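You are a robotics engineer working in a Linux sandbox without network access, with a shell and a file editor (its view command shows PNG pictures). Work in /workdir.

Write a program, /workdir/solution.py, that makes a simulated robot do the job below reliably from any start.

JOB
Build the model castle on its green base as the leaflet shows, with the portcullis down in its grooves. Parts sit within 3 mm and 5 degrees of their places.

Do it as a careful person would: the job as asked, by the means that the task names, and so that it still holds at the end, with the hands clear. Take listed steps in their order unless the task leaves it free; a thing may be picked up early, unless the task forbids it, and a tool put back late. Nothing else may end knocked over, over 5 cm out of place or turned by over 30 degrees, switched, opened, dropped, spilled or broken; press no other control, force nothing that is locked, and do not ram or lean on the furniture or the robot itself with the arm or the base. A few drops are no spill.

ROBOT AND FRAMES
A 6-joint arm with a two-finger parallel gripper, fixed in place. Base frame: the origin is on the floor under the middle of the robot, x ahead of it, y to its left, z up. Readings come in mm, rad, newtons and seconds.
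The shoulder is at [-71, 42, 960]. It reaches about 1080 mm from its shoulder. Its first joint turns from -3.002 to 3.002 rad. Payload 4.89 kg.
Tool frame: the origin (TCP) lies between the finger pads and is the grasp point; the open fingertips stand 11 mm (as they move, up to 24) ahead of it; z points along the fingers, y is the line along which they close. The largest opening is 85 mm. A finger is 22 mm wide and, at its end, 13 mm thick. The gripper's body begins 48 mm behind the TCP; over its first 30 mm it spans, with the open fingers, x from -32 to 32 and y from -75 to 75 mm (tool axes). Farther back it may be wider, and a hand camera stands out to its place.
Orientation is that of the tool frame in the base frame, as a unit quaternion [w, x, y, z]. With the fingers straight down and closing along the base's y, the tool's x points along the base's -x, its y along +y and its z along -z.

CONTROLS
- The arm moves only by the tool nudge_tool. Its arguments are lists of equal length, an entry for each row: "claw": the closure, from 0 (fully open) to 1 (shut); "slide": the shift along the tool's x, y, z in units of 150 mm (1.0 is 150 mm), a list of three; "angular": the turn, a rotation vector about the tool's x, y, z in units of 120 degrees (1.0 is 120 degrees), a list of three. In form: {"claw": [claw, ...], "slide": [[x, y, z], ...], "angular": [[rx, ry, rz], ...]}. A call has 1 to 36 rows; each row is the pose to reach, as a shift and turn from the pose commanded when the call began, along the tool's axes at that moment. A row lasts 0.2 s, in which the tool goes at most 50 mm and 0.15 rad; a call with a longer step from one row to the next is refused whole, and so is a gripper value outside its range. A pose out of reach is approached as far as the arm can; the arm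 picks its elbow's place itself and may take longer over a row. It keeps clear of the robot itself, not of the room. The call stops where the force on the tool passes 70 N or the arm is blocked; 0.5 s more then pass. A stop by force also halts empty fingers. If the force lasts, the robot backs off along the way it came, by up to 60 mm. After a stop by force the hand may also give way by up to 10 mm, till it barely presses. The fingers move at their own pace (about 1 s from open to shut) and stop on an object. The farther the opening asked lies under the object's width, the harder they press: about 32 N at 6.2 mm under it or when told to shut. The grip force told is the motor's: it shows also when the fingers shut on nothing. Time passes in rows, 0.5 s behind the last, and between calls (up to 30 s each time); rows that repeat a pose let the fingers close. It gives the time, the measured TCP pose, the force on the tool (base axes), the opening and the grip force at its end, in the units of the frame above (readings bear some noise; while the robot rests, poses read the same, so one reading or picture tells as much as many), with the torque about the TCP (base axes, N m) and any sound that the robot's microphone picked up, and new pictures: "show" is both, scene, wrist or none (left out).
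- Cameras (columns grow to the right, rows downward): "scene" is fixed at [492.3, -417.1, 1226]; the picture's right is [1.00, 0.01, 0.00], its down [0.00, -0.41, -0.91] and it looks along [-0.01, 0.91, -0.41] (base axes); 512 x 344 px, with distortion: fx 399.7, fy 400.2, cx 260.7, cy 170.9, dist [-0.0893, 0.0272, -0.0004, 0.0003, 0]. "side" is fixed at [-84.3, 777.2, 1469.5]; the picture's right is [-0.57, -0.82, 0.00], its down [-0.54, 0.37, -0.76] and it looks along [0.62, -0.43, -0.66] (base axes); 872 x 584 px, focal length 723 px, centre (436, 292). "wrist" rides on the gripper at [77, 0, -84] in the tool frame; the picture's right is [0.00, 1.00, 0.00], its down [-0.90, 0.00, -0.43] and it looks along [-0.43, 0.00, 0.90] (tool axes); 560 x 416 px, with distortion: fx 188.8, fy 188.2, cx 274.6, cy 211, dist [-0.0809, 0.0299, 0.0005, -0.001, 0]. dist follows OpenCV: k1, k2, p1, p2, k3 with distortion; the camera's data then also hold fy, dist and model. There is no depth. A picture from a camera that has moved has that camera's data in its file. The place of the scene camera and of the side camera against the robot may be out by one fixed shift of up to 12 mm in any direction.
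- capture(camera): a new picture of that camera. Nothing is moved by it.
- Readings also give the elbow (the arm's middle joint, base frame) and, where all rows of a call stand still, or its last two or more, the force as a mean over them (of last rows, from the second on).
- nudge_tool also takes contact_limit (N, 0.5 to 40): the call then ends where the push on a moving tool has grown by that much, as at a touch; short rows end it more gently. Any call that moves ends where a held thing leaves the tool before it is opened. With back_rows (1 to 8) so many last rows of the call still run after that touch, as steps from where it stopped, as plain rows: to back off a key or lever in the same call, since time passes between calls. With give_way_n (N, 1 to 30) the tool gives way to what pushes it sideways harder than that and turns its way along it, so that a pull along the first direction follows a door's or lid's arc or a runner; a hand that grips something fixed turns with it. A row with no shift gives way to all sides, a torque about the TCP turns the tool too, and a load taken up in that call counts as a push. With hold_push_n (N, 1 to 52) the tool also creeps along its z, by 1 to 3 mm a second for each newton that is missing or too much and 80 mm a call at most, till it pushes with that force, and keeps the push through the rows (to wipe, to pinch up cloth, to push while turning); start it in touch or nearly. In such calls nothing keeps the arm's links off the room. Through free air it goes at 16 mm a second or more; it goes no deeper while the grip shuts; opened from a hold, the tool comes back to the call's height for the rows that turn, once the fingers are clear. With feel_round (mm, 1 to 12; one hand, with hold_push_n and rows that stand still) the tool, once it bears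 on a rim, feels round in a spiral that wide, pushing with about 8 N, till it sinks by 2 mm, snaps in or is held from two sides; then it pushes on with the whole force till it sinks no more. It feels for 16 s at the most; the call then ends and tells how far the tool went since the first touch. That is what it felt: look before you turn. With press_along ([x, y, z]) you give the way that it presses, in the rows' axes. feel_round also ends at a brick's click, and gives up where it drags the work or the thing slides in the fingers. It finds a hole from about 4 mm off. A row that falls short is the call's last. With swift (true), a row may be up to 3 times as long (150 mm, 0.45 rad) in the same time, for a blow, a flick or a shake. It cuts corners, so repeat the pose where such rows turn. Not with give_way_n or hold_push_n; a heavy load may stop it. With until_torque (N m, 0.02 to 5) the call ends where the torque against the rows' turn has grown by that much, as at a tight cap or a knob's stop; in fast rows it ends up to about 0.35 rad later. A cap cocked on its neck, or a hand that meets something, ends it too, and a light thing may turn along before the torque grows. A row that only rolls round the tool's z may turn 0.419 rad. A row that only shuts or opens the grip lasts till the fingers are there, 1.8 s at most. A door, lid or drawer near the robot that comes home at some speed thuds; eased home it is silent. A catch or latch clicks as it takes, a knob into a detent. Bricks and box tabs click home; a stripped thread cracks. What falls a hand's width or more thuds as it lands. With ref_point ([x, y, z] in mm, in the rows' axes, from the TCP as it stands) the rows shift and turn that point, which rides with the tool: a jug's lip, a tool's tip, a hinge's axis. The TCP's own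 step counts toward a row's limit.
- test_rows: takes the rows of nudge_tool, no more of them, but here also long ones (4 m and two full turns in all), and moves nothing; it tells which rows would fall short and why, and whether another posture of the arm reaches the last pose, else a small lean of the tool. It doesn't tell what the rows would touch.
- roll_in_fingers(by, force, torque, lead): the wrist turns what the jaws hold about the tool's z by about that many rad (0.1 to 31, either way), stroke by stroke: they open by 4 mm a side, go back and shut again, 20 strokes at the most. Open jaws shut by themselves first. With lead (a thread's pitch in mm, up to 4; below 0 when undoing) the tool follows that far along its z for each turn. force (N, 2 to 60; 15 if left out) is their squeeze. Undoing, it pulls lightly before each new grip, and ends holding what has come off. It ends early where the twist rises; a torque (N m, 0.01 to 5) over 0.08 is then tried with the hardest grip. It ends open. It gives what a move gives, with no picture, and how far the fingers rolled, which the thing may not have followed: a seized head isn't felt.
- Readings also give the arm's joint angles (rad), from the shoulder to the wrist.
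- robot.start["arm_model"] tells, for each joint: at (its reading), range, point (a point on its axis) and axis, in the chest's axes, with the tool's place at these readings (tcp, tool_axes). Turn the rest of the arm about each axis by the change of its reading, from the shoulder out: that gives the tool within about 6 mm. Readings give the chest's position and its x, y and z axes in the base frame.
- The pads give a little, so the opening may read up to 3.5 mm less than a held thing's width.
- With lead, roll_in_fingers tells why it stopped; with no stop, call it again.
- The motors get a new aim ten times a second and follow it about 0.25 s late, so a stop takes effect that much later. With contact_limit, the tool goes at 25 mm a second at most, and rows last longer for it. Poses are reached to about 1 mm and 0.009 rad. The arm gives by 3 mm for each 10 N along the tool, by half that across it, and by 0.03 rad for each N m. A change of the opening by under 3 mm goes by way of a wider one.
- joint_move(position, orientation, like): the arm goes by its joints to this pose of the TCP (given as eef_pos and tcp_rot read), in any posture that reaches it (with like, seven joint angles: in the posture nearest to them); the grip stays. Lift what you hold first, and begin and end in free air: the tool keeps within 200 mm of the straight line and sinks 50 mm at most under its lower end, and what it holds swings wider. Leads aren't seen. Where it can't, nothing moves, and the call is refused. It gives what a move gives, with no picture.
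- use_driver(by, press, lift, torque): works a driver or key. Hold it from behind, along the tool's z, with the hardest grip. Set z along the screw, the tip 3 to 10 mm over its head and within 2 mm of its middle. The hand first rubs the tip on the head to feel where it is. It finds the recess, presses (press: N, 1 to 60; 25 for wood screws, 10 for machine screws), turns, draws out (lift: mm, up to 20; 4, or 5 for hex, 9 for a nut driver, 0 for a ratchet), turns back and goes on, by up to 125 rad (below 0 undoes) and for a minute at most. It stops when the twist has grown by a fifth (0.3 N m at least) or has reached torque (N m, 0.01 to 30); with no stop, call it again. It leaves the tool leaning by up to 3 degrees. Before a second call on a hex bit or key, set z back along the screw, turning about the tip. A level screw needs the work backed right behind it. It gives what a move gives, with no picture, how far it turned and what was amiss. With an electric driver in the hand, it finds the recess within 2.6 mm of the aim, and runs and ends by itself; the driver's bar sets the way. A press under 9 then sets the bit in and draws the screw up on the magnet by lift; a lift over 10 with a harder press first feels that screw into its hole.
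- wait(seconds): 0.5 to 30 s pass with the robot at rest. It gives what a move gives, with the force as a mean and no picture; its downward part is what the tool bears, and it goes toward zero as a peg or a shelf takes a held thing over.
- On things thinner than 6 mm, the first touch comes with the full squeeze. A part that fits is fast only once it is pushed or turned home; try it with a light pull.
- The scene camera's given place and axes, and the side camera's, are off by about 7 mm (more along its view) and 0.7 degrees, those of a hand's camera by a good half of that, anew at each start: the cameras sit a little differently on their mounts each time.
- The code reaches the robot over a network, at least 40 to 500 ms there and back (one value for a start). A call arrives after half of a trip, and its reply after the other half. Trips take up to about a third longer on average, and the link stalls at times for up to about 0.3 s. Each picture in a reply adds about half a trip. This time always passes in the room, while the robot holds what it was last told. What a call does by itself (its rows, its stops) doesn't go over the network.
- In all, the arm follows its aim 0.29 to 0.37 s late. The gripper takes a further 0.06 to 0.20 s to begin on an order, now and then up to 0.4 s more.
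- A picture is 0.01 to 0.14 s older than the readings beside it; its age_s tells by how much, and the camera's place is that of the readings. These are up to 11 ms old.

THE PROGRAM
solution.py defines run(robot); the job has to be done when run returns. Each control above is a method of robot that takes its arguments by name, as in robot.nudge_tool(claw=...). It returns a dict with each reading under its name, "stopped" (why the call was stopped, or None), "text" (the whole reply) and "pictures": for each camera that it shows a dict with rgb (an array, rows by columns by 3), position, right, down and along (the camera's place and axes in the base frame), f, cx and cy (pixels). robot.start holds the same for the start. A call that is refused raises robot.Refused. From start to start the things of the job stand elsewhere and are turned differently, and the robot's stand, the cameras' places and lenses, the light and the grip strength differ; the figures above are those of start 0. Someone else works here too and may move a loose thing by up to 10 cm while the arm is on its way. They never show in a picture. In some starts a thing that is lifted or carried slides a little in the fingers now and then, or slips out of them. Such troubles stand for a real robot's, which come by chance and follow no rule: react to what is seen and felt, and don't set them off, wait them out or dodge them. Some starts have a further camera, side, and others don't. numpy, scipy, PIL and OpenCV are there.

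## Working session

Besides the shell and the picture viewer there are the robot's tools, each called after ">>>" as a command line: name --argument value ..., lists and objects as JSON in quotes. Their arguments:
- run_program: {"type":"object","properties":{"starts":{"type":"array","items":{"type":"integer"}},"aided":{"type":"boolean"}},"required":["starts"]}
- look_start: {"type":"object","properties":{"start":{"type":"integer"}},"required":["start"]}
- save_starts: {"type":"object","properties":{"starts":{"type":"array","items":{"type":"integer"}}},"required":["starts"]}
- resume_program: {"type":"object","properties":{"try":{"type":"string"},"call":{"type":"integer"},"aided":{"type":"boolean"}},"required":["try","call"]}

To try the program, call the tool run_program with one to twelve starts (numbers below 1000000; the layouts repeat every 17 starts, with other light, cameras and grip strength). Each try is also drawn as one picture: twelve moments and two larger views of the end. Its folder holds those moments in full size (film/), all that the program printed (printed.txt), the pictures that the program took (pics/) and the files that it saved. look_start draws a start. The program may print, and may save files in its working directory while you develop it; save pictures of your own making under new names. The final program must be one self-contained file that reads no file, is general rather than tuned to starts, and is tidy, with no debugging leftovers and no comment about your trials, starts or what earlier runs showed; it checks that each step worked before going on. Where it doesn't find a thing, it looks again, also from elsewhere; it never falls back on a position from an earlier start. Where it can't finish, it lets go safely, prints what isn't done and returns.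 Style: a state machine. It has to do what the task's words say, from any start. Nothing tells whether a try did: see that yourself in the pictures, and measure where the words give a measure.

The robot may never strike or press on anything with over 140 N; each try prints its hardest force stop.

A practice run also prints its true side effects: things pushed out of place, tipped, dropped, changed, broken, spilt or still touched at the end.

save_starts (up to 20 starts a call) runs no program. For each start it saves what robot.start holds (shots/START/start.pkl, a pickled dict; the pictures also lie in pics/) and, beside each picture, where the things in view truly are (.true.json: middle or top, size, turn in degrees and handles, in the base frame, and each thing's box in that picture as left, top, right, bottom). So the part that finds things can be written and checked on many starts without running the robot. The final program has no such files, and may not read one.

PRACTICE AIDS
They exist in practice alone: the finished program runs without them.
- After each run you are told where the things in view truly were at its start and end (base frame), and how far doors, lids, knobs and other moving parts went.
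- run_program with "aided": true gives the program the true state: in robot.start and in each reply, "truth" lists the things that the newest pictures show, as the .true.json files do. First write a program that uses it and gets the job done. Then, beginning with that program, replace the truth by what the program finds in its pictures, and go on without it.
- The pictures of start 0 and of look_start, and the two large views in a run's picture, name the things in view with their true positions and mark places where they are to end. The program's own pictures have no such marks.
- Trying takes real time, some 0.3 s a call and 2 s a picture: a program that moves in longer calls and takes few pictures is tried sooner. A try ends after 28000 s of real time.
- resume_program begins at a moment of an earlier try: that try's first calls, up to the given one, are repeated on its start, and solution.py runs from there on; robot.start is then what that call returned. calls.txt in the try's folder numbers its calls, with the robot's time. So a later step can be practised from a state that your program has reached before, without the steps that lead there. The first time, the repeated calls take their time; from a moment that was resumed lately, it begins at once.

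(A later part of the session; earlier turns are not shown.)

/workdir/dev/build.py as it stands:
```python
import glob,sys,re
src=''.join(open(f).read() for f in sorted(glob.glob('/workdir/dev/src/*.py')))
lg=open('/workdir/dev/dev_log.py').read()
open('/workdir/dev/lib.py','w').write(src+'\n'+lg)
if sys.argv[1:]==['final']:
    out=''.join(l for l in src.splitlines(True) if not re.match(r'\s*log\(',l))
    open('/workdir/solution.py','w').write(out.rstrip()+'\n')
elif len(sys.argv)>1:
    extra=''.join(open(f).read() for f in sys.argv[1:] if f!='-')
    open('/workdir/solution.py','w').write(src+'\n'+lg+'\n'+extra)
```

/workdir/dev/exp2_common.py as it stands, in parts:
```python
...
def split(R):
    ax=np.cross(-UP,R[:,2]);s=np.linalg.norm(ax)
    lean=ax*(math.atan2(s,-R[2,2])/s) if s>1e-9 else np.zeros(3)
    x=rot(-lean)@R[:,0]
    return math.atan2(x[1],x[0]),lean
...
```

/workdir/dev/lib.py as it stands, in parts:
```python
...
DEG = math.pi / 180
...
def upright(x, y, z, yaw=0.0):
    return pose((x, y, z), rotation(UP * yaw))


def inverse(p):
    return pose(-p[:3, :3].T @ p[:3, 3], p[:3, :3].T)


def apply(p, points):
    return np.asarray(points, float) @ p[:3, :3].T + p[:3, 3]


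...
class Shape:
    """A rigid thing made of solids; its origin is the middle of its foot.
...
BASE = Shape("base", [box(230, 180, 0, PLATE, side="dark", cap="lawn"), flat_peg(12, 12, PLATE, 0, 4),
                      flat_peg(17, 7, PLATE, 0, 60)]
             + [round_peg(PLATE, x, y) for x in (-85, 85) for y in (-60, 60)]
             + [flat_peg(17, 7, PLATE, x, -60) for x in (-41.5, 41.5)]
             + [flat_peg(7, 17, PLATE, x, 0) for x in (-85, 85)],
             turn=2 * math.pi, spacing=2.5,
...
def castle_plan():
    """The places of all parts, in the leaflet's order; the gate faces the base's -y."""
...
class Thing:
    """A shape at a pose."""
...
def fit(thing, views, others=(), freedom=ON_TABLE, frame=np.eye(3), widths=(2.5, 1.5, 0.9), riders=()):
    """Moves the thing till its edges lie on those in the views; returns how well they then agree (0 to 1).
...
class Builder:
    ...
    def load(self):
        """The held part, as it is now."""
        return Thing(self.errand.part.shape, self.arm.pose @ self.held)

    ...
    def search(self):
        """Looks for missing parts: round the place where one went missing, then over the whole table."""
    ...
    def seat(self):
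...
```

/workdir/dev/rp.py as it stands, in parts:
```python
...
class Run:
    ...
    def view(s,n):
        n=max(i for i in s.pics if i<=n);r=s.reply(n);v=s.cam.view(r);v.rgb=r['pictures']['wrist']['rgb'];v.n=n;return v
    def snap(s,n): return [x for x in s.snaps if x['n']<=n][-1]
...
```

```bash
cd /workdir; ls runs | tail -30; ls v; ls runs/011_start23; cat dev/sm.py dev/seats.py dev/dips.py; sed -n 1,90p runs/011_start23/out.txt
```

```text
002_start1
003_start0
004_start0
005_start0
006_start0
006_start2
006_start6
007_start2
008_start0
009_start18
009_start19
009_start23
009_start24
009_start25
009_start29
009_start30
009_start31
009_start32
010_start0
010_start23
010_start25
011_start0
011_start10
011_start23
011_start25
011_start3
011_start4
011_start5
011_start9
a.png
b.png
c.png
d.png
leaf.png
sides0.png
sides1.png
all.txt
calls.pkl
calls.txt
film
film.png
out.txt
pics
printed.txt
solution.py
"""summarise runs: python3 sm.py 011"""
import sys,glob,re
for d in sorted(glob.glob(f'/workdir/runs/{sys.argv[1]}*')):
    L=open(d+'/out.txt').read().splitlines();print('==',d.split('/')[-1],L[-1],'|',open(d+'/printed.txt').read().strip()[:90])
    cur='';overs=0;out=[];prev=''
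    for l in L:
        if l.startswith('['):
            m=l.split();cur=m[0]+' '+' '.join(m[2:])
            if m[2]=='SEARCH' or m[2]=='SET_DOWN': out.append(cur)
            if m[2]=='RELEASE' and overs>1: out.append(f'{cur}: {overs} tries')
            if m[2]=='RELEASE' or m[2]=='PLAN': overs=0
            continue
        w=l.split()
        if not w: continue
        bad=False
        if w[0]=='over': overs+=1
        if w[0]=='follow': bad=float(w[1])<.6 or float(w[2])>2.5
        if w[0]=='castle': bad=float(w[1])<.65 or max(abs(float(x)) for x in re.findall(r'-?\d+\.\d*',l)[1:])>2
        if w[0]=='in': bad=float(w[2])<.62
        if w[0]=='placed': bad=float(w[1])<.6 or max(abs(float(x)) for x in re.findall(r'-?\d+\.\d*',l.split('TRUTH')[0])[1:])>2
        if w[0]=='final': bad=float(w[-3])<.55 or float(w[-2])>2 or float(w[-1])>3
        if w[0]=='SLID': out.append(f'{cur}: SLID {prev.strip()}')
        if w[0] in('dropped','no','Traceback','File','NOTE') or 'Error' in l or 'TRUTH' in l or 'STOP' in l: bad=True
        if bad: out.append(f'{cur}: {l.strip()}')
        prev=l
    n=int(sys.argv[2]) if len(sys.argv)>2 else 14
    for o in out[:n]: print('  ',o[:200])
    if len(out)>n: print('   ...',len(out)-n,'more')
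import sys,glob,re
for d in sorted(glob.glob(f'/workdir/runs/{sys.argv[1]}*')):
    L=open(d+'/out.txt').read().split('\n[')
    for i,b in enumerate(L):
        if ' SEAT ' in b.split('\n')[0] and 1<b.count('over')<(int(sys.argv[2]) if len(sys.argv)>2 else 7):
            f=lambda l:re.sub(r'\s+',' ',re.search(r'\[.*?\]',l).group(0)).replace('[ ','[')
            print(d[-7:],b.split('\n')[0].split(None,3)[0],b.split('\n')[0].split(None,3)[3],'| '.join(f(l) for l in (L[i-1]+b).split('\n') if 'in hand' in l),' '.join(('O' if 'over' in l else '')+f(l) for l in b.split('\n') if 'over' in l or 'press' in l)[:420],'=>',[f(l) for l in L[i+1].split('\n') if 'placed' in l])
from rp import *
for d in sorted(glob.glob('/workdir/runs/%s*'%sys.argv[1])):
    R=Run(d.split('/')[-1]);k=None;out=[];cnt=0
    for n,(nm,kw,r) in enumerate(R.calls):
        if nm!='nudge_tool': continue
        if kw['claw'][0]==1.0:
            if k is None: k=n;F=r['grasp_force'];z0=r['eef_pos'][2];w=r['grip_width'];cnt+=1;gone=False
            elif not gone and (r['grasp_force']<F-5 or abs(r['grip_width']-w)>0.6):
                x=R.snap(n) if R.snaps else None
                out.append(f"  [{n}] +{n-k} {x and x['part'][0]} F {F}->{r['grasp_force']} w {w}->{r['grip_width']} dz {r['eef_pos'][2]-z0:.0f} {(r['stopped'] or '')[:40]}");gone=r['grip_width']<w-3
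        else: k=None
    print(d[-11:],'grasps',cnt,'F',F);print('\n'.join(out[:8]))
[0] 0s LOCATE None
  base [430. 382. 740.] -41 0.9
[4] 4s CALIBRATE None
  calibrated 0.94 0.82 [430.4 388.2 740.5] -39.6
[12] 30s SURVEY None
  survey 3 20 
[33] 77s PLAN None
  errand [150. 242.   0.] cost 6.3 open 57 lean 0
[33] 77s APPROACH keep
  follow 0.87 0.5 0.4 col 0.96 bare 0.01
[34] 110s GRASP keep
  follow 0.89 0.3 0.1 col 0.89 bare 0.03
  closed 42.2 42 [ 0.2  0.  -0.7] [ 0.1  0.3 -1.1]
[40] 120s CARRY keep
  in hand 0.86 [-0.4 -0.   1.2] [0.3 0.3 0.3] 0.86 [-0.5 -0.2  1.4] [0.4 0.4 0.6]
  castle 0.86 [0.6 0.4] 0.0
[42] 126s SEAT keep
  in hand 0.81 [-0.2  0.   0.8] [ 0.3  0.3 -0. ] 0.81 [-0.2 -0.1  0.9] [0.3 0.3 0.1]
  castle 0.83 [-0.2 -0.3] -0.0
  over [-0.2  0.3  8.4] None
  press [-0.4 -0.6  4.1] [ 0.5 -1.4 -1.5] stop
  press [-0.  -0.2 -0.2] [-0.5 -0.4 -2.5] stop
[49] 136s RELEASE keep
  castle 0.87 [-0.5 -0.2] -0.0
  placed 0.86 [-0.1 -0.5 -0.4] 0.6 
[52] 140s PLAN keep
  errand [-259.  179.    0.] cost 5.3 open 62 lean 0
[52] 140s APPROACH tall drum
  follow 0.88 0.1 0.1 col 0.92 bare 0.01
[53] 149s GRASP tall drum
  follow 0.86 0.4 0.3 col 0.88 bare 0.01
  closed 39.9 40 [ 0.6 -0.2  0. ] [-1.   0.2  0.8]
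[60] 160s CARRY tall drum
  in hand 0.82 [-0.6  0.3  1. ] [-0.1  0.3  0. ] 0.82 [-0.8  0.3  1.3] [-0.1  0.4  0.1]
  castle 0.8 [-0.2  1.1] 0.0
[62] 164s SEAT tall drum
  in hand 0.79 [-0.6  0.2  0.9] [-0.2  0.1  0. ] 0.80 [-0.8  0.2  1.2] [-0.3  0.2  0.1]
  castle 0.76 [-0.  -0.9] -0.2
  over [-0.3  0.2  8.5] None
  press [-0.5 -0.9 -0.9] [-0.6  0.6 -0.9] stop
[71] 176s RELEASE tall drum
  castle 0.84 [0.2 0.7] 0.2
  placed 0.87 [-0.1 -1.2 -0.6] 0.2 
[74] 181s PLAN tall drum
  errand [-185.  245.    0.] cost 5.4 open 62 lean 0
[74] 181s APPROACH tall drum
  follow 0.85 0.2 0.3 col 0.91 bare 0.0
[75] 188s GRASP tall drum
  follow 0.83 0.6 0.0 col 0.91 bare 0.0
  closed 39.7 40 [ 0.1 -0.   0. ] [-0.8  0.   0.2]
[82] 199s CARRY tall drum
  in hand 0.83 [-0.8 -0.   1.5] [0.1 0.4 0. ] 0.84 [-1.2 -0.   2. ] [-0.1  0.7 -0. ]
  castle 0.8 [ 0.8 -0.5] 0.1
[84] 204s SEAT tall drum
  in hand 0.85 [-0.9 -0.1  1.4] [0.3 0.  0. ] 0.85 [-1.2 -0.1  1.7] [ 0.4  0.1 -0. ]
  castle 0.77 [ 0.1 -0.2] -0.2
  over [0.4 0.1 9.6] None
  press [-0.2 -0.1 -1.2] [-1.  -0.   3.3] free
  press [-0.2 -0.1 -1.2] [ 0.1 -0.4 -0.2] stop
[95] 218s RELEASE tall drum
  castle 0.83 [0.1 0. ] 0.1
  placed 0.87 [-0.3 -0.6 -0.2] 0.0 
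[98] 222s PLAN tall drum
  errand [303. 258.   0.] cost 5.4 open 62 lean 0
[98] 222s APPROACH tall drum
  follow 0.86 0.5 0.2 col 0.91 bare 0.0
[99] 227s GRASP tall drum
  follow 0.78 0.3 0.2 col 0.93 bare 0.0
  closed 39.5 40 [ 0.5 -0.3 -0.1] [ 0.5 -0.2 -0.7]
[106] 239s CARRY tall drum
  in hand 0.81 [-0.3 -0.   1.2] [ 0.2  1.5 -0. ] 0.81 [-0.6 -0.   1.6] [ 0.3  1.6 -0.2]
  castle 0.85 [-1.3  0.1] 0.1
[108] 246s SEAT tall drum
  in hand 0.83 [-0.5  0.1  1.4] [ 0.1  1.4 -0. ] 0.84 [-0.7  0.2  1.8] [ 0.1  1.5 -0.3]
  castle 0.85 [0.3 0. ] -0.0
  over [0.3 0.1 9. ] None
  press [ 0.3 -0.4 -1.2] [ 0.8  1.1 -0.4] stop
[115] 256s RELEASE tall drum
  castle 0.86 [-0.2 -0.4] 0.1
  placed 0.88 [-0.2 -0.4 -0.6] 0.2 
[118] 261s PLAN tall drum
  errand [221. 237.   0.] cost 5.7 open 62 lean 0
[118] 261s APPROACH tall drum
  follow 0.85 0.2 0.3 col 0.89 bare 0.03
[119] 267s GRASP tall drum
  follow 0.84 0.1 0.8 col 0.81 bare 0.01
  closed 39.8 40 [ 0.  -0.4 -0.2] [ 0.2  0.1 -0.3]
[129] 281s CARRY tall drum
  in hand 0.81 [0.1 0.2 0.8] [-0.   0.4  0. ] 0.81 [-0.   0.1  0.9] [-0.   0.4  0.3]
  castle 0.83 [ 1.  -0.2] -0.0
```

View /workdir/start0/pics/000_side.png

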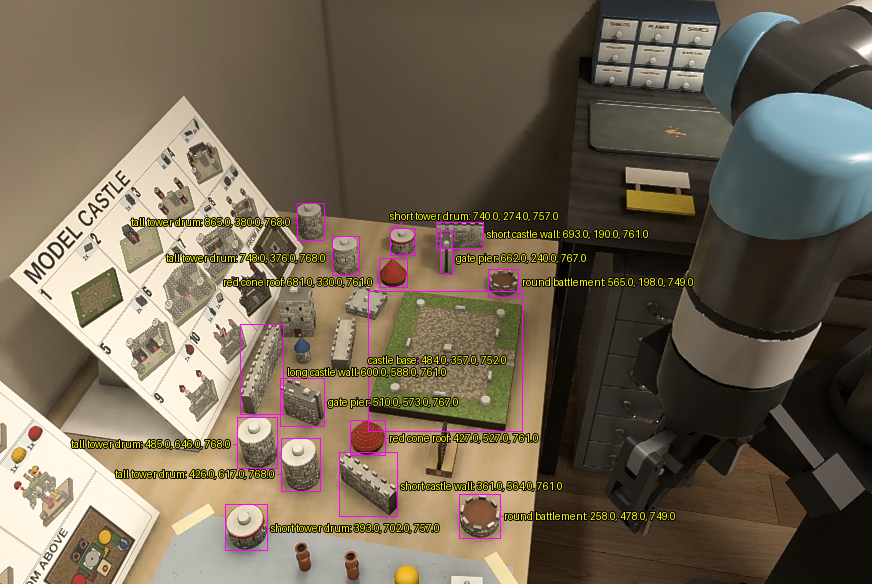

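View /workdir/v/leaf.png

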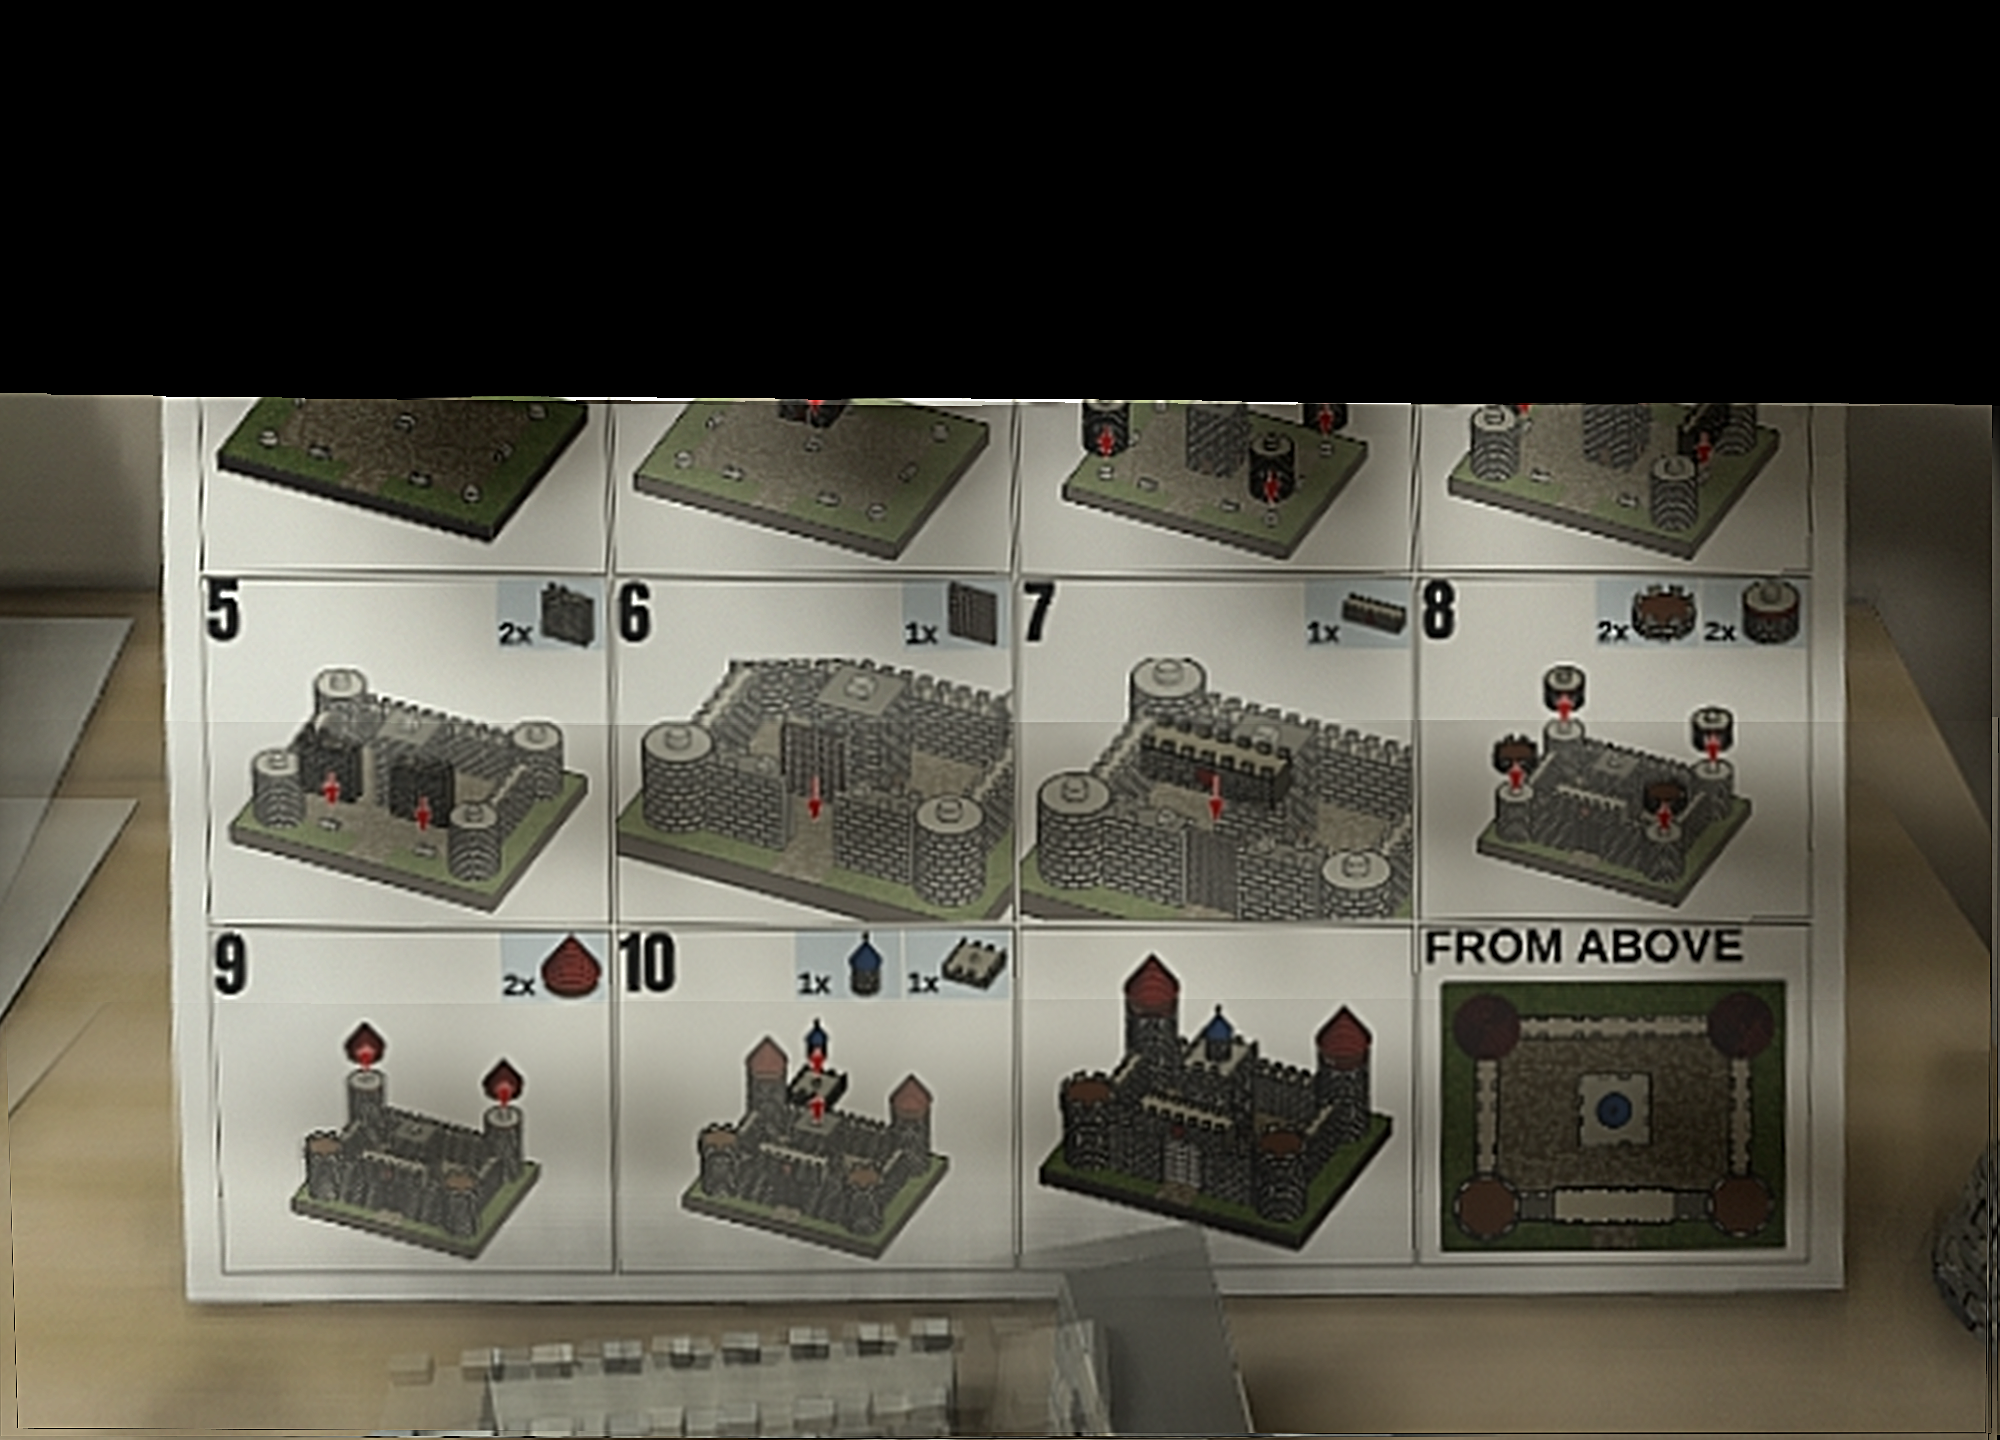

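View /workdir/runs/011_start23/film.png

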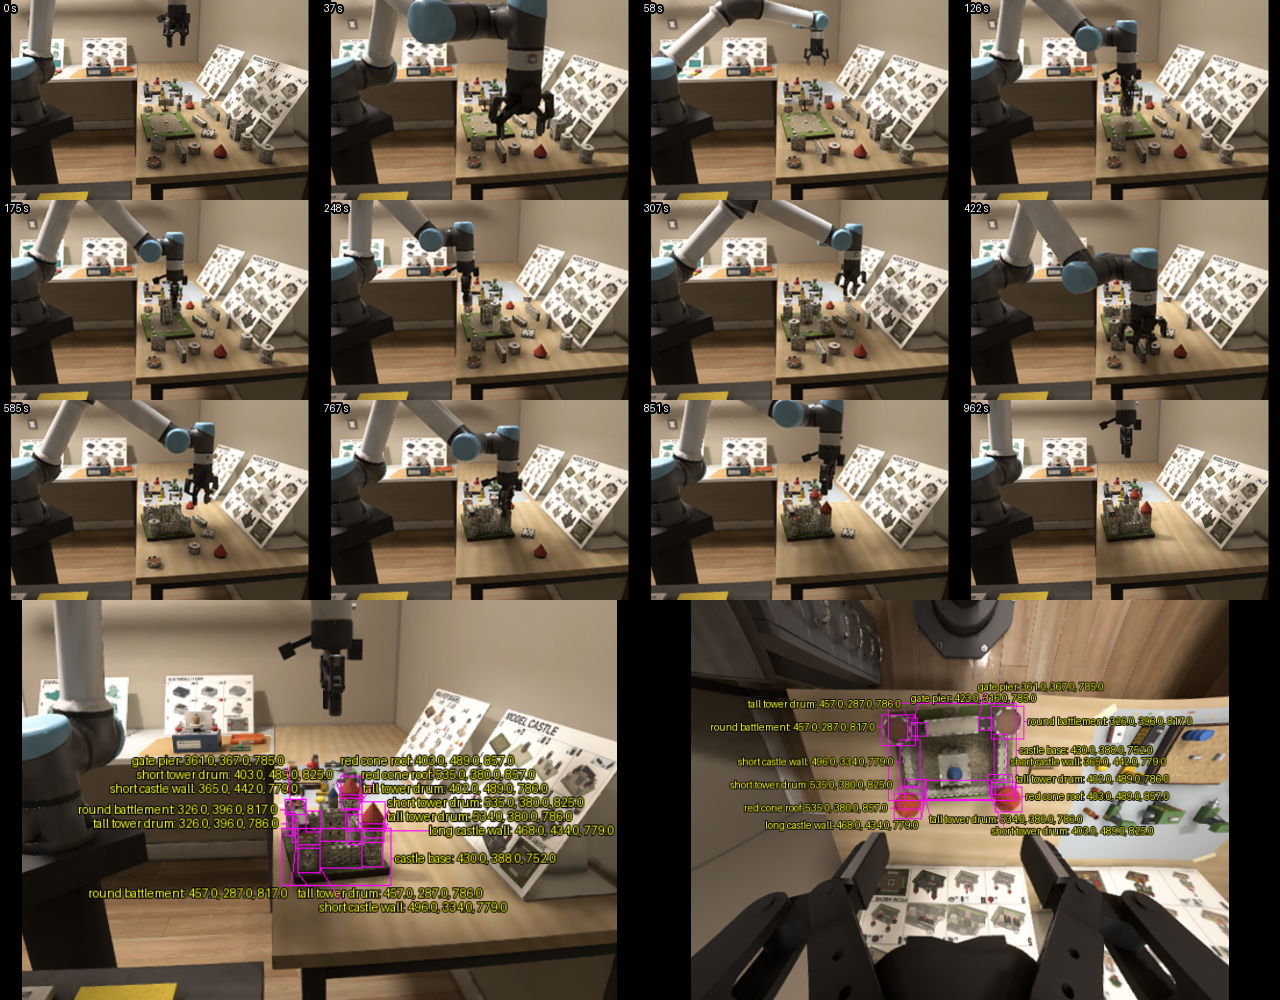

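```bash
cd /workdir/dev; python3 build.py; cat > t17.py <<'E'
from rp import *
import re,collections
P=collections.defaultdict(list);Q=collections.defaultdict(list);TR=collections.defaultdict(list)
num=lambda l:np.array([float(x) for x in re.search(r'\[(.*?)\]',l).group(1).split()])
plan=castle_plan()
for d in sorted(glob.glob('/workdir/runs/01[01]*')):
    k=0;last=None
    for l in open(d+'/out.txt'):
        if l.startswith('  press'): last=num(l)
        if l.startswith('  placed'):
            P[k].append(num(l));Q[k].append(last);k+=1
    dd=pickle.load(open(d+'/calls.pkl','rb'));calls=dd[0] if isinstance(dd,tuple) else dd
    tr=[c[2]['truth'] for c in calls if c[2].get('truth')]
    last={}
    b=[t for t in tr[0] if 'base' in t['name']][0]
    B=upright(*b['centre'][:2],740,b['yaw']*DEG)
    if isinstance(dd,tuple):
        bs=np.array([ (inverse(B)@x['base'])[:3,3] for x in dd[1] if 'base' in x]);print(d[-11:],b['centre'],b['yaw'],'my base in true frame',bs.mean(0).round(2),bs.std(0).round(2))
    for T in tr[-12:]:
        for t in T:
            c=apply(inverse(B),t['centre'])
            for i,s in enumerate(plan):
                if np.linalg.norm(c-apply(s.seat,s.shape.middle))<6 and s.shape.name.split()[-1] in t['name']: last[i]=c-apply(s.seat,s.shape.middle)
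    for i in last: TR[i].append(last[i])
for k in sorted(P):
    print(k,plan[k].shape.name[:10].ljust(10),plan[k].seat[:2,3].round(),len(P[k]),'placed',np.median(P[k],0).round(1),np.std(P[k],0).round(1),'press',np.median(Q[k],0).round(1),np.std(Q[k],0).round(1),'truth',len(TR[k]),TR[k] and np.mean(TR[k],0).round(1))
E
python3 t17.py
```

```text
/011_start0 [484.0, 357.0, 752.0] -45.0 my base in true frame [0.2  0.56 0.  ] [0.22 0.23 0.  ]
011_start10 [555.0, 357.0, 752.0] -45.0 my base in true frame [-0.35  0.83  0.36] [0.42 0.41 0.  ]
011_start23 [430.0, 388.0, 752.0] -39.0 my base in true frame [0.31 0.51 0.51] [0.42 0.36 0.  ]
011_start25 [554.0, 425.0, 752.0] -50.0 my base in true frame [ 0.05  0.03 -0.58] [0.21 0.26 0.  ]
/011_start3 [440.0, 452.0, 752.0] -48.0 my base in true frame [-0.04  0.65  0.34] [0.3 0.2 0. ]
/011_start4 [536.0, 361.0, 752.0] -46.0 my base in true frame [ 0.35  0.3  -0.5 ] [0.14 0.19 0.  ]
/011_start5 [414.0, 428.0, 752.0] -45.0 my base in true frame [ 0.63 -0.01 -0.01] [1.47 0.23 0.  ]
/011_start9 [432.0, 396.0, 752.0] -42.0 my base in true frame [-0.05 -0.27 -0.25] [0.14 0.21 0.  ]
0 keep       [0. 4.] 11 placed [ 0.  -0.1  0. ] [0.2 0.4 0.3] press [ 0.  -0.3  0.2] [0.2 0.3 0.5] truth 0 []
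1 tall drum  [-85.  60.] 11 placed [ 0.2 -1.1 -0.2] [0.3 0.5 0.2] press [ 0.1 -0.1 -0.5] [0.4 0.5 0.9] truth 11 [ 0.6  0.2 -0.5]
2 tall drum  [85. 60.] 11 placed [ 0.  -0.5  0. ] [0.3 0.3 0.2] press [-0.1 -0.1 -0.6] [0.4 0.4 0.5] truth 11 [ 0.9 -0.2 -0.5]
3 tall drum  [-85. -60.] 11 placed [-0.2 -0.2 -0.2] [0.2 0.2 0.2] press [ 0.  -0.1 -0.4] [0.3 0.5 0.7] truth 10 [ 0.6  0.1 -0.5]
4 tall drum  [ 85. -60.] 10 placed [ 0.  -0.3 -0.3] [0.4 0.2 0.2] press [ 0.2 -0.1 -0.6] [0.5 0.3 0.9] truth 10 [ 0.6 -0.4 -0.5]
5 long wall  [ 0. 60.] 7 placed [-0.4 -0.1  0.1] [0.3 0.4 0.4] press [ 0.1 -0.9  0.2] [0.7 0.5 0.9] truth 8 [0.7 0.2 0. ]
6 short wall [-85.   0.] 6 placed [ 0.  -0.2  0.2] [0.3 0.3 0.2] press [0.2 0.  0.2] [0.3 0.4 0.2] truth 6 [0.5 0.3 0. ]
7 short wall [85.  0.] 6 placed [-0.2 -0.1  0.1] [0.2 0.2 0.1] press [ 0.2 -0.2  0.4] [0.3 0.4 0.3] truth 6 [ 0.7 -0.1  0. ]
8 gate pier  [-40. -60.] 6 placed [-0.2 -0.2  0.2] [0.3 0.2 0.1] press [ 0.  -0.2 -0.6] [0.3 0.4 0.4] truth 6 [ 0.6  0.1 -0.5]
9 gate pier  [ 40. -60.] 5 placed [ 0.  -0.2  0.6] [0.2 0.1 0.2] press [ 0.2 -0.1 -1. ] [6.5 0.3 0.9] truth 5 [ 0.8  0.2 -0.5]
10 portcullis [  0. -60.] 5 placed [ 0.5 -4.1  0. ] [0.9 2.  0.1] press [ 0.2  0.3 -0.9] [0.4 0.3 1.8] truth 0 []
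11 lintel     [  0. -60.] 3 placed [-0.1  0.   0.3] [0.2 0.  0.1] press [0.1 0.  0.1] [0.3 0.2 0.4] truth 0 []
12 battlement [-85. -60.] 2 placed [-0.2 -0.1 -0.4] [0.  0.1 0.1] press [ 0.2 -0.  -0. ] [0.  0.  0.2] truth 2 [-0.4  0.7 -0.5]
13 battlement [ 85. -60.] 2 placed [ 0.  -0.4 -0.4] [0.6 0.  0.2] press [ 0.2 -0.2  0. ] [0.2 0.  0.6] truth 2 [ 0.1 -0.8 -0.5]
14 short drum [-85.  60.] 2 placed [ 0.1 -0.6 -0.8] [0.  0.  0.6] press [-0.2  0.4 -0.3] [0.  0.  0.3] truth 2 [ 0.7  0.8 -0.5]
15 short drum [85. 60.] 2 placed [ 0.4 -0.  -0.4] [0.1 0.2 0.2] press [ 0.6  0.4 -0.2] [0.1 0.  0.2] truth 2 [ 0.7  0.3 -0.5]
16 cone roof  [-85.  60.] 2 placed [ 0.1 -1.4  0.2] [0.1 0.3 0.2] press [0.2 0.4 1. ] [0.2 0.1 0.3] truth 2 [ 0.7  0.8 -0.5]
17 cone roof  [85. 60.] 2 placed [-1.  -2.3  2.8] [1.2 1.4 2.8] press [-0.4  0.4  0.8] [0.5 0.2 0.2] truth 2 [ 1.1 -0.  -0.5]
18 keep roof  [0. 4.] 1 placed [-0.1  0.1  0.3] [0. 0. 0.] press [ 0.  -0.2 -0.1] [0. 0. 0.] truth 0 []
19 turret     [0. 4.] 1 placed [ 0.2 -0.2 -0.2] [0. 0. 0.] press [0.5 0.  0. ] [0. 0. 0.] truth 0 []
```

```bash
cd /workdir/dev; cat > t18.py <<'E'
from rp import *
import copy
def subshape(sel):
    s=copy.copy(BASE);p,w,g=BASE.creases;m=sel(p);s.creases=(p[m],w[m],g[m]);return s
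near=lambda p,x,y,r:(np.abs(p[:,0]-x)<r)&(np.abs(p[:,1]-y)<r)
G={'toprim+y':(lambda p:(p[:,1]>89.5)&(p[:,2]>17.5),1),'toprim-y':(lambda p:(p[:,1]<-89.5)&(p[:,2]>17.5),1),
 'toprim+x':(lambda p:(p[:,0]>114.5)&(p[:,2]>17.5),0),'toprim-x':(lambda p:(p[:,0]<-114.5)&(p[:,2]>17.5),0),
 'bot+y':(lambda p:(p[:,1]>89.5)&(p[:,2]<.5),1),'bot-y':(lambda p:(p[:,1]<-89.5)&(p[:,2]<.5),1),
 'yard+y':(lambda p:(abs(p[:,1]-60)<.01)&(p[:,2]==18)&(abs(p[:,0])>12)&(abs(p[:,0])<75),1),'yard-y':(lambda p:(abs(p[:,1]+60)<.01)&(p[:,2]==18)&(abs(p[:,0])>12)&(abs(p[:,0])<75),1),
 'yard+x':(lambda p:(abs(p[:,0]-85)<.01)&(p[:,2]==18)&(abs(p[:,1])>12)&(abs(p[:,1])<50),0),'yard-x':(lambda p:(abs(p[:,0]+85)<.01)&(p[:,2]==18)&(abs(p[:,1])>12)&(abs(p[:,1])<50),0)}
res={}
for d in sorted(glob.glob('/workdir/runs/011*')):
    R=Run(d.split('/')[-1]);n=[x['n'] for x in R.snaps if x['state']=='SURVEY'][0];n0=[x['n'] for x in R.snaps if x['state']=='CALIBRATE'][0]
    V=[R.view(i) for i in R.pics if n0<i<=n];B=R.snap(n)['base']
    for k,(sel,ax) in G.items():
        t=Thing(subshape(sel),B.copy());fr=np.zeros(6);fr[ax]=5;a=fit(t,V,freedom=fr,frame=B[:3,:3],widths=(1.5,1,.9,.9));res.setdefault(k,[]).append(np.r_[(inverse(B)@t.pose)[:2,3],a])
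    for s in BASE.solids[1:]:
        x,y,_=s.lower.mean(0);t=Thing(Shape('p',[s],spacing=1.0),B.copy());a=fit(t,V,freedom=np.array([5,5,0,0,0,0]),widths=(1.5,1,.9,.9));res.setdefault(f'peg {x:.0f} {y:.0f}',[]).append(np.r_[(inverse(B)@t.pose)[:2,3],a])
for k,v in res.items(): print(k.ljust(14),np.mean(v,0).round(2),np.std(v,0).round(2))
E
python3 t18.py; python3 seats.py 011 | cut -c1-330
```

```text
toprim+y       [ 0.   -1.    0.93] [0.   0.41 0.  ]
toprim-y       [-0.    0.58  0.91] [0.   0.18 0.01]
toprim+x       [-0.89 -0.    0.93] [0.4  0.   0.01]
toprim-x       [ 0.96 -0.    0.93] [0.4 0.  0. ]
bot+y          [ 0. -0.  0.] [0. 0. 0.]
bot-y          [ 0. -0.  0.] [0. 0. 0.]
yard+y         [ 0.   -0.77  0.92] [0.   0.31 0.  ]
yard-y         [0.   0.37 0.9 ] [0.   0.11 0.  ]
yard+x         [ 0.21 -0.    0.92] [0.28 0.   0.  ]
yard-x         [-0.21 -0.    0.91] [0.32 0.   0.  ]
peg 0 4        [-0.23  0.08  0.85] [0.07 0.19 0.  ]
peg 0 60       [-0.21  0.29  0.77] [0.07 0.42 0.02]
peg -85 -60    [-0.13 -0.11  0.86] [0.32 0.19 0.01]
peg -85 60     [-0.27 -0.28  0.85] [0.36 0.3  0.01]
peg 85 -60     [-0.07 -0.11  0.86] [0.34 0.13 0.  ]
peg 85 60      [-0.15  0.09  0.84] [0.33 0.33 0.01]
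peg -42 -60    [-0.54 -0.25  0.81] [0.17 0.22 0.01]
peg 42 -60     [ 0.26 -0.2   0.8 ] [0.2  0.17 0.01]
peg -85 0      [ 0.08 -0.1   0.83] [0.37 0.1  0.01]
peg 85 0       [ 0.07 -0.13  0.74] [0.38 0.08 0.  ]
start10 96] tall drum [-0. -0. 0.8]| [-0.1 -0. 0.9] O[0.1 0.1 9.1] [-0.1 -0.2 5.9] O[0.4 1.5 8.6] [0.7 1.6 5.9] O[-1.5 0.8 8.8] [-1.5 0.7 6.1] O[-1. -1.1 8.3] [-0.2 -1.3 -0.8] => ['[-0.8 -1.1 -0.2]']
start23 154] long wall [-0.9 -0. 0.8]| [-0.6 0.1 0.8] O[-0.9 0.1 9.3] [-0.3 0.1 5.9] O[-0.1 1.9 8.4] [-0.1 2.1 6.3] O[-1.4 0.9 8.7] [-1.5 0.3 6. ] O[-0.8 -1.3 8.4] [-1.5 -1. 5.9] O[-0.5 -1. 9.1] [-0.2 -1.2 -0.7] => ['[-0.6 -0.9 -0.1]']
start25 45] keep [1.4 0.2 2.1]| [1.3 0. 2.4] O[0.3 -0.1 9.2] [0.4 -0.1 6.1] O[-0.5 1.4 8.6] [-0.6 1.8 7.3] O[-1.8 -0.1 9.3] [-1.6 0.3 7.4] O[-1.8 -1.1 8.3] [-1.7 -1.3 7.3] O[0.5 -1.1 8.8] [0.6 -1.1 5. ] [0.4 -0.8 0.5] => ['[0. -0.4 0.4]']
start25 147] tall drum [0.5 0. -0.1]| [0.6 0.1 0.3] O[-0.1 0.4 9.6] [-0.3 0.2 6.1] O[-0.4 1.1 8.5] [-0.5 1.2 7. ] O[-1. -0. 8.4] [-0.6 0.5 6.1] O[-1.2 -1.2 8.3] [-0.5 -0.8 4.9] [-0.8 -0.7 0.3] => ['[-0.5 -0.4 0. ]']
start25 203] long wall [-0.1 0.4 2.7]| [0.3 -0.1 -0.4] O[-0.4 -0.5 8.5] [-0.5 0.1 7.5] O[-0.5 1.5 9.4] [-0.5 2.1 8.9] O[-1.5 0.5 9.3] [-1.7 0.2 9.1] O[-0.7 -1.5 8.7] [-0.3 -0.9 6.3] O[0.3 -1.5 9. ] [-0.5 -0.1 2. ] [-0.3 -0.1 2. ] => ['[-0.4 0.1 1.1]']
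_start3 150] long wall [-0.2 0.2 0.4]| [-0.7 0.3 0.5] O[0.2 -0.1 9.2] [0. 0.7 6.3] O[-0.3 1.8 8.4] [-0.2 2.1 6.4] O[-0.3 2. 6.6] [-0.2 2.1 6.4] O[-0.4 0.4 7.2] [-0.3 1.2 6.4] O[0.8 -1. 9.1] [1.6 -1. -0.5] => ['[0.1 -1. 0. ]']
_start4 118] tall drum [0.9 0.1 -0.5]| [0.6 0. -0.1] O[0.1 0.2 8.4] [-0.3 0.4 6.4] O[-0.2 1.2 9. ] [-0.1 1.3 7.4] O[-1.4 0.1 9.1] [-1.1 -0.1 6.8] O[-1.2 -0.9 8.7] [-0.4 -0.9 3.8] [-0.5 -0.7 0.4] => ['[-0.3 -0.3 -0.2]']
_start5 185] short wall [-0.2 -0. -0.1]| [0.5 0.3 -0.4] O[0.3 -0.1 9.1] [0.5 -0. 6. ] O[-0.5 1.5 8.8] [-1.1 1.7 7.5] O[-1.6 0.7 8.8] [-0.9 0.8 6.8] O[-1. -1.1 8.5] [-0.3 -0.6 4.3] [-0.3 -0.7 0.3] => ['[0. -0.4 0.2]']
_start5 220] short wall [-0.6 0. 0.1]| [0.7 -0.1 -1. ] O[-0.3 0.1 8.5] [-0.3 -0.4 6.5] O[-0.2 1.4 9.1] [-0.6 1.6 7.9] O[-1.8 1.2 9. ] [-1.9 1.1 8. ] O[-1.6 -1. 8.8] [-1.8 -1. 7.9] O[-0.4 -1.7 9. ] [0.1 -0.6 5.7] [0.3 -0.6 0.9] => ['[0. -0.2 0.3]']
_start5 885] portcullis [1.6 -0.2 0.5]| [1.7 -0.2 0.5] O[-0.4 -0.5 50. ] [-0.8 0.1 38.9] [-0.1 -0.6 26.1] [0.2 0.1 14.9] [0.6 0.3 3.3] [0.3 0.6 2.8] [0.3 0.6 2.8] [0.3 0.6 2.8] [0.2 0.5 2.8] [0.3 0.4 2.8] O[1.9 -1.8 50.1] [3. -1.9 49.3] O[2.6 0.9 49.5] [2.3 1. 37.6] [1.3 0.9 26. ] [1. -0.8 13.8] [0.6 0.3 2.5] [0.6 0.4 2.5] [0.6 
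```

```bash
cd /workdir/dev; python3 dips.py 01; cat > t19.py <<'E'
from rp import *
R=Run(sys.argv[1])
for n in range(int(sys.argv[2]),int(sys.argv[3])):
    nm,kw,r=R.calls[n];print(n,nm[:5],round(r['time'],2),len(kw.get('claw',[])),kw.get('claw',[0])[0],np.round(r['eef_pos'],1),r['ft_force'],r['grip_width'],r['grasp_force'],(r['stopped'] or '')[:50],'pic' if r['pictures'] else '', [l for l in r['text'].split('\n') if 'sound' in l.lower() or 'hear' in l.lower()])
E
```

```text
/010_start0 grasps 12 F 31.5

010_start23 grasps 11 F 24.9

010_start25 grasps 6 F 34.8

/011_start0 grasps 18 F 30.5

011_start10 grasps 6 F 28.5
  [126] +1 tall drum F 28.1->7.5 w 39.8->39.8 dz 16 
011_start23 grasps 20 F 28.1

011_start25 grasps 7 F 35.0
  [201] +1 long wall F 35.5->14.1 w 14.0->14.0 dz 16 
/011_start3 grasps 10 F 24.6
  [236] +2 gate pier F 24.2->5.3 w 18.3->18.3 dz 61 
  [237] +3 gate pier F 24.2->18.6 w 18.3->0.0 dz 84 stopped in row 8: the held thing left th
/011_start4 grasps 4 F 37.1

/011_start5 grasps 13 F 22.0
  [42] +3 keep F 22.1->12.6 w 42.0->0.3 dz 55 stopped in row 11: the held thing left t
/011_start9 grasps 6 F 25.1
```

```bash
cd /workdir/dev; python3 t19.py 011_start10 123 131; echo; python3 t19.py 011_start25 198 206; echo; python3 t19.py 011_start3 232 240; echo;  python3 t19.py 011_start5 37 45; cat > t20.py <<'E'
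from rp import *
R=Run('011_start3');print(R.calls[237][2]['text']);print(R.calls[237][2].keys());print(np.round(R.calls[237][1]['slide'],2)[:10]*150)
E
python3 t20.py
```

```text
123 nudge 249.0 1 0.2705882352941177 [546.3 593.1 784.5] [0.3, -0.7, 0.9] 62.5 0.0   []
124 nudge 250.0 1 0.2705882352941177 [546.  592.1 784.8] [-0.3, 0.2, -0.3] 62.7 0.1   []
125 nudge 251.9 2 1.0 [546.  592.1 784.9] [-0.2, -0.4, -0.1] 39.8 28.1   []
126 nudge 253.1 2 1.0 [545.9 592.1 800.7] [-0.6, 0.1, -1.1] 39.8 7.5   []
127 nudge 254.4 1 1.0 [545.7 592.  824.8] [0.7, 0.2, -0.5] 39.8 28.4   []
128 nudge 257.7 12 1.0 [452.1 376.4 840.8] [1.0, -0.3, -0.2] 39.8 28.9  pic []
129 nudge 259.3 3 1.0 [432.6 370.8 837.5] [-0.8, -0.3, 0.0] 39.8 28.6   []
130 nudge 260.4 1 1.0 [432.6 370.8 834.1] [-1.0, -1.2, -0.6] 39.8 28.7   []

198 nudge 355.7 3 0.5764705882352941 [715.8 605.1 782.3] [-0.5, 0.5, 0.2] 36.2 0.0  pic []
199 nudge 356.8 1 0.5764705882352941 [715.3 603.5 780. ] [-0.4, 0.1, -0.4] 36.2 0.1   []
200 nudge 358.5 2 1.0 [715.3 603.5 779.8] [-0.5, -0.5, 0.2] 14.0 35.5   []
201 nudge 359.6 2 1.0 [714.  603.  795.3] [0.3, 0.4, 0.4] 14.0 14.1   []
202 nudge 361.2 2 1.0 [715.5 602.2 821.7] [0.9, 0.3, -0.9] 14.0 35.1   []
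203 nudge 364.0 10 1.0 [638.7 446.  865.4] [-0.2, -0.5, -0.1] 14.0 34.3  pic []
204 nudge 365.2 1 1.0 [639.8 444.4 864.6] [1.0, -0.2, -0.9] 14.0 34.9   []
205 nudge 367.6 1 1.0 [642.  444.8 822.7] [-0.5, 0.3, -1.5] 14.0 34.9   []

232 nudge 431.2 3 0.5294117647058824 [280.7 537.5 792. ] [-0.9, 0.8, -0.4] 40.5 0.0  pic []
233 nudge 432.3 1 0.5294117647058824 [279.5 538.3 791. ] [0.2, 0.6, -0.2] 40.5 0.1   []
234 nudge 434.0 2 1.0 [279.4 538.3 791. ] [-0.6, -0.1, -0.1] 18.3 24.2   []
235 nudge 435.3 2 1.0 [280.7 538.4 806. ] [1.0, 0.2, 0.2] 18.3 24.3   []
236 nudge 436.8 2 1.0 [279.5 538.3 852.3] [0.6, 0.4, 0.0] 18.3 5.3   []
237 nudge 439.0 8 1.0 [367.8 445.  874.8] [-0.7, 0.2, 0.3] 0.0 18.6 stopped in row 8: the held thing left the tool; th pic []
238 nudge 440.2 2 1.0 [367.7 445.1 874.9] [-0.3, -0.3, 0.0] 0.0 18.4  pic ['heard: thud, thud']
239 nudge 442.7 2 0.0 [367.7 445.1 874.9] [0.0, -0.4, -0.7] 85.2 0.0   []

37 nudge 114.2 3 0.24705882352941178 [622.3 520.6 804.3] [0.1, 0.4, -0.4] 64.4 0.1  pic []
38 nudge 115.3 1 0.24705882352941178 [623.1 518.4 802.1] [0.2, 0.0, 1.2] 64.4 0.1   []
39 nudge 117.6 2 1.0 [623.1 518.4 802.2] [-0.2, 0.1, 0.3] 42.0 22.1   []
40 nudge 118.7 2 1.0 [623.8 517.4 817.6] [0.4, -0.2, -2.3] 42.0 21.7   []
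41 nudge 120.4 2 1.0 [625.  517.2 861.9] [0.4, 0.2, -1.3] 42.0 21.4   []
42 nudge 123.1 11 1.0 [428.9 438.4 857.4] [0.3, 0.2, 0.4] 0.3 12.6 stopped in row 11: the held thing left the tool; t pic []
43 nudge 124.4 2 1.0 [429.9 439.2 858.1] [-0.3, 0.8, 0.2] 0.3 13.0  pic []
44 nudge 127.1 2 0.0 [429.9 439.2 858.1] [0.2, 0.1, 0.1] 85.1 0.0   []
time: 439.0
eef_pos: [367.8, 445.0, 874.8]
tcp_rot: [0.029, 0.909, -0.411, 0.062]
ft_force: [-0.7, 0.2, 0.3]
mean force: [1.14, 0.02, -0.56]
wrist_torque: [0.01, -0.01, 0.01]
grip_width: 0.0
grasp_force: 18.6
joint angles: [0.778, 0.314, 0.0, 1.944, 2.248, 1.707, -1.515]
elbow: [146.2, 98.5, 1364.2]
joints allow a turn about the tool's z of: [4.538, -1.396]
chest position: [-0.1, 0.1, 960.0]
chest axes: [[1.0, 0.0, 0.0], [0.0, 1.0, 0.0], [0.0, 0.0, 1.0]]
stopped in row 8: the held thing left the tool; the commanded pose is now the measured one
dict_keys(['stopped', 'text', 'time', 'eef_pos', 'tcp_rot', 'ft_force', 'mean force', 'wrist_torque', 'grip_width', 'grasp_force', 'joint angles', 'elbow', "joints allow a turn about the tool's z of", 'chest position', 'chest axes', 'stopped in row 8', 'truth', 'pictures'])
[[ 25.5 -10.5 -13.5]
 [ 51.  -19.5 -22.5]
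 [ 75.  -28.5 -19.5]
 [ 97.5 -39.  -16.5]
 [109.5 -43.5 -15. ]
 [120.  -48.   -6. ]
 [120.  -48.   -6. ]
 [120.  -48.   -6. ]]
```

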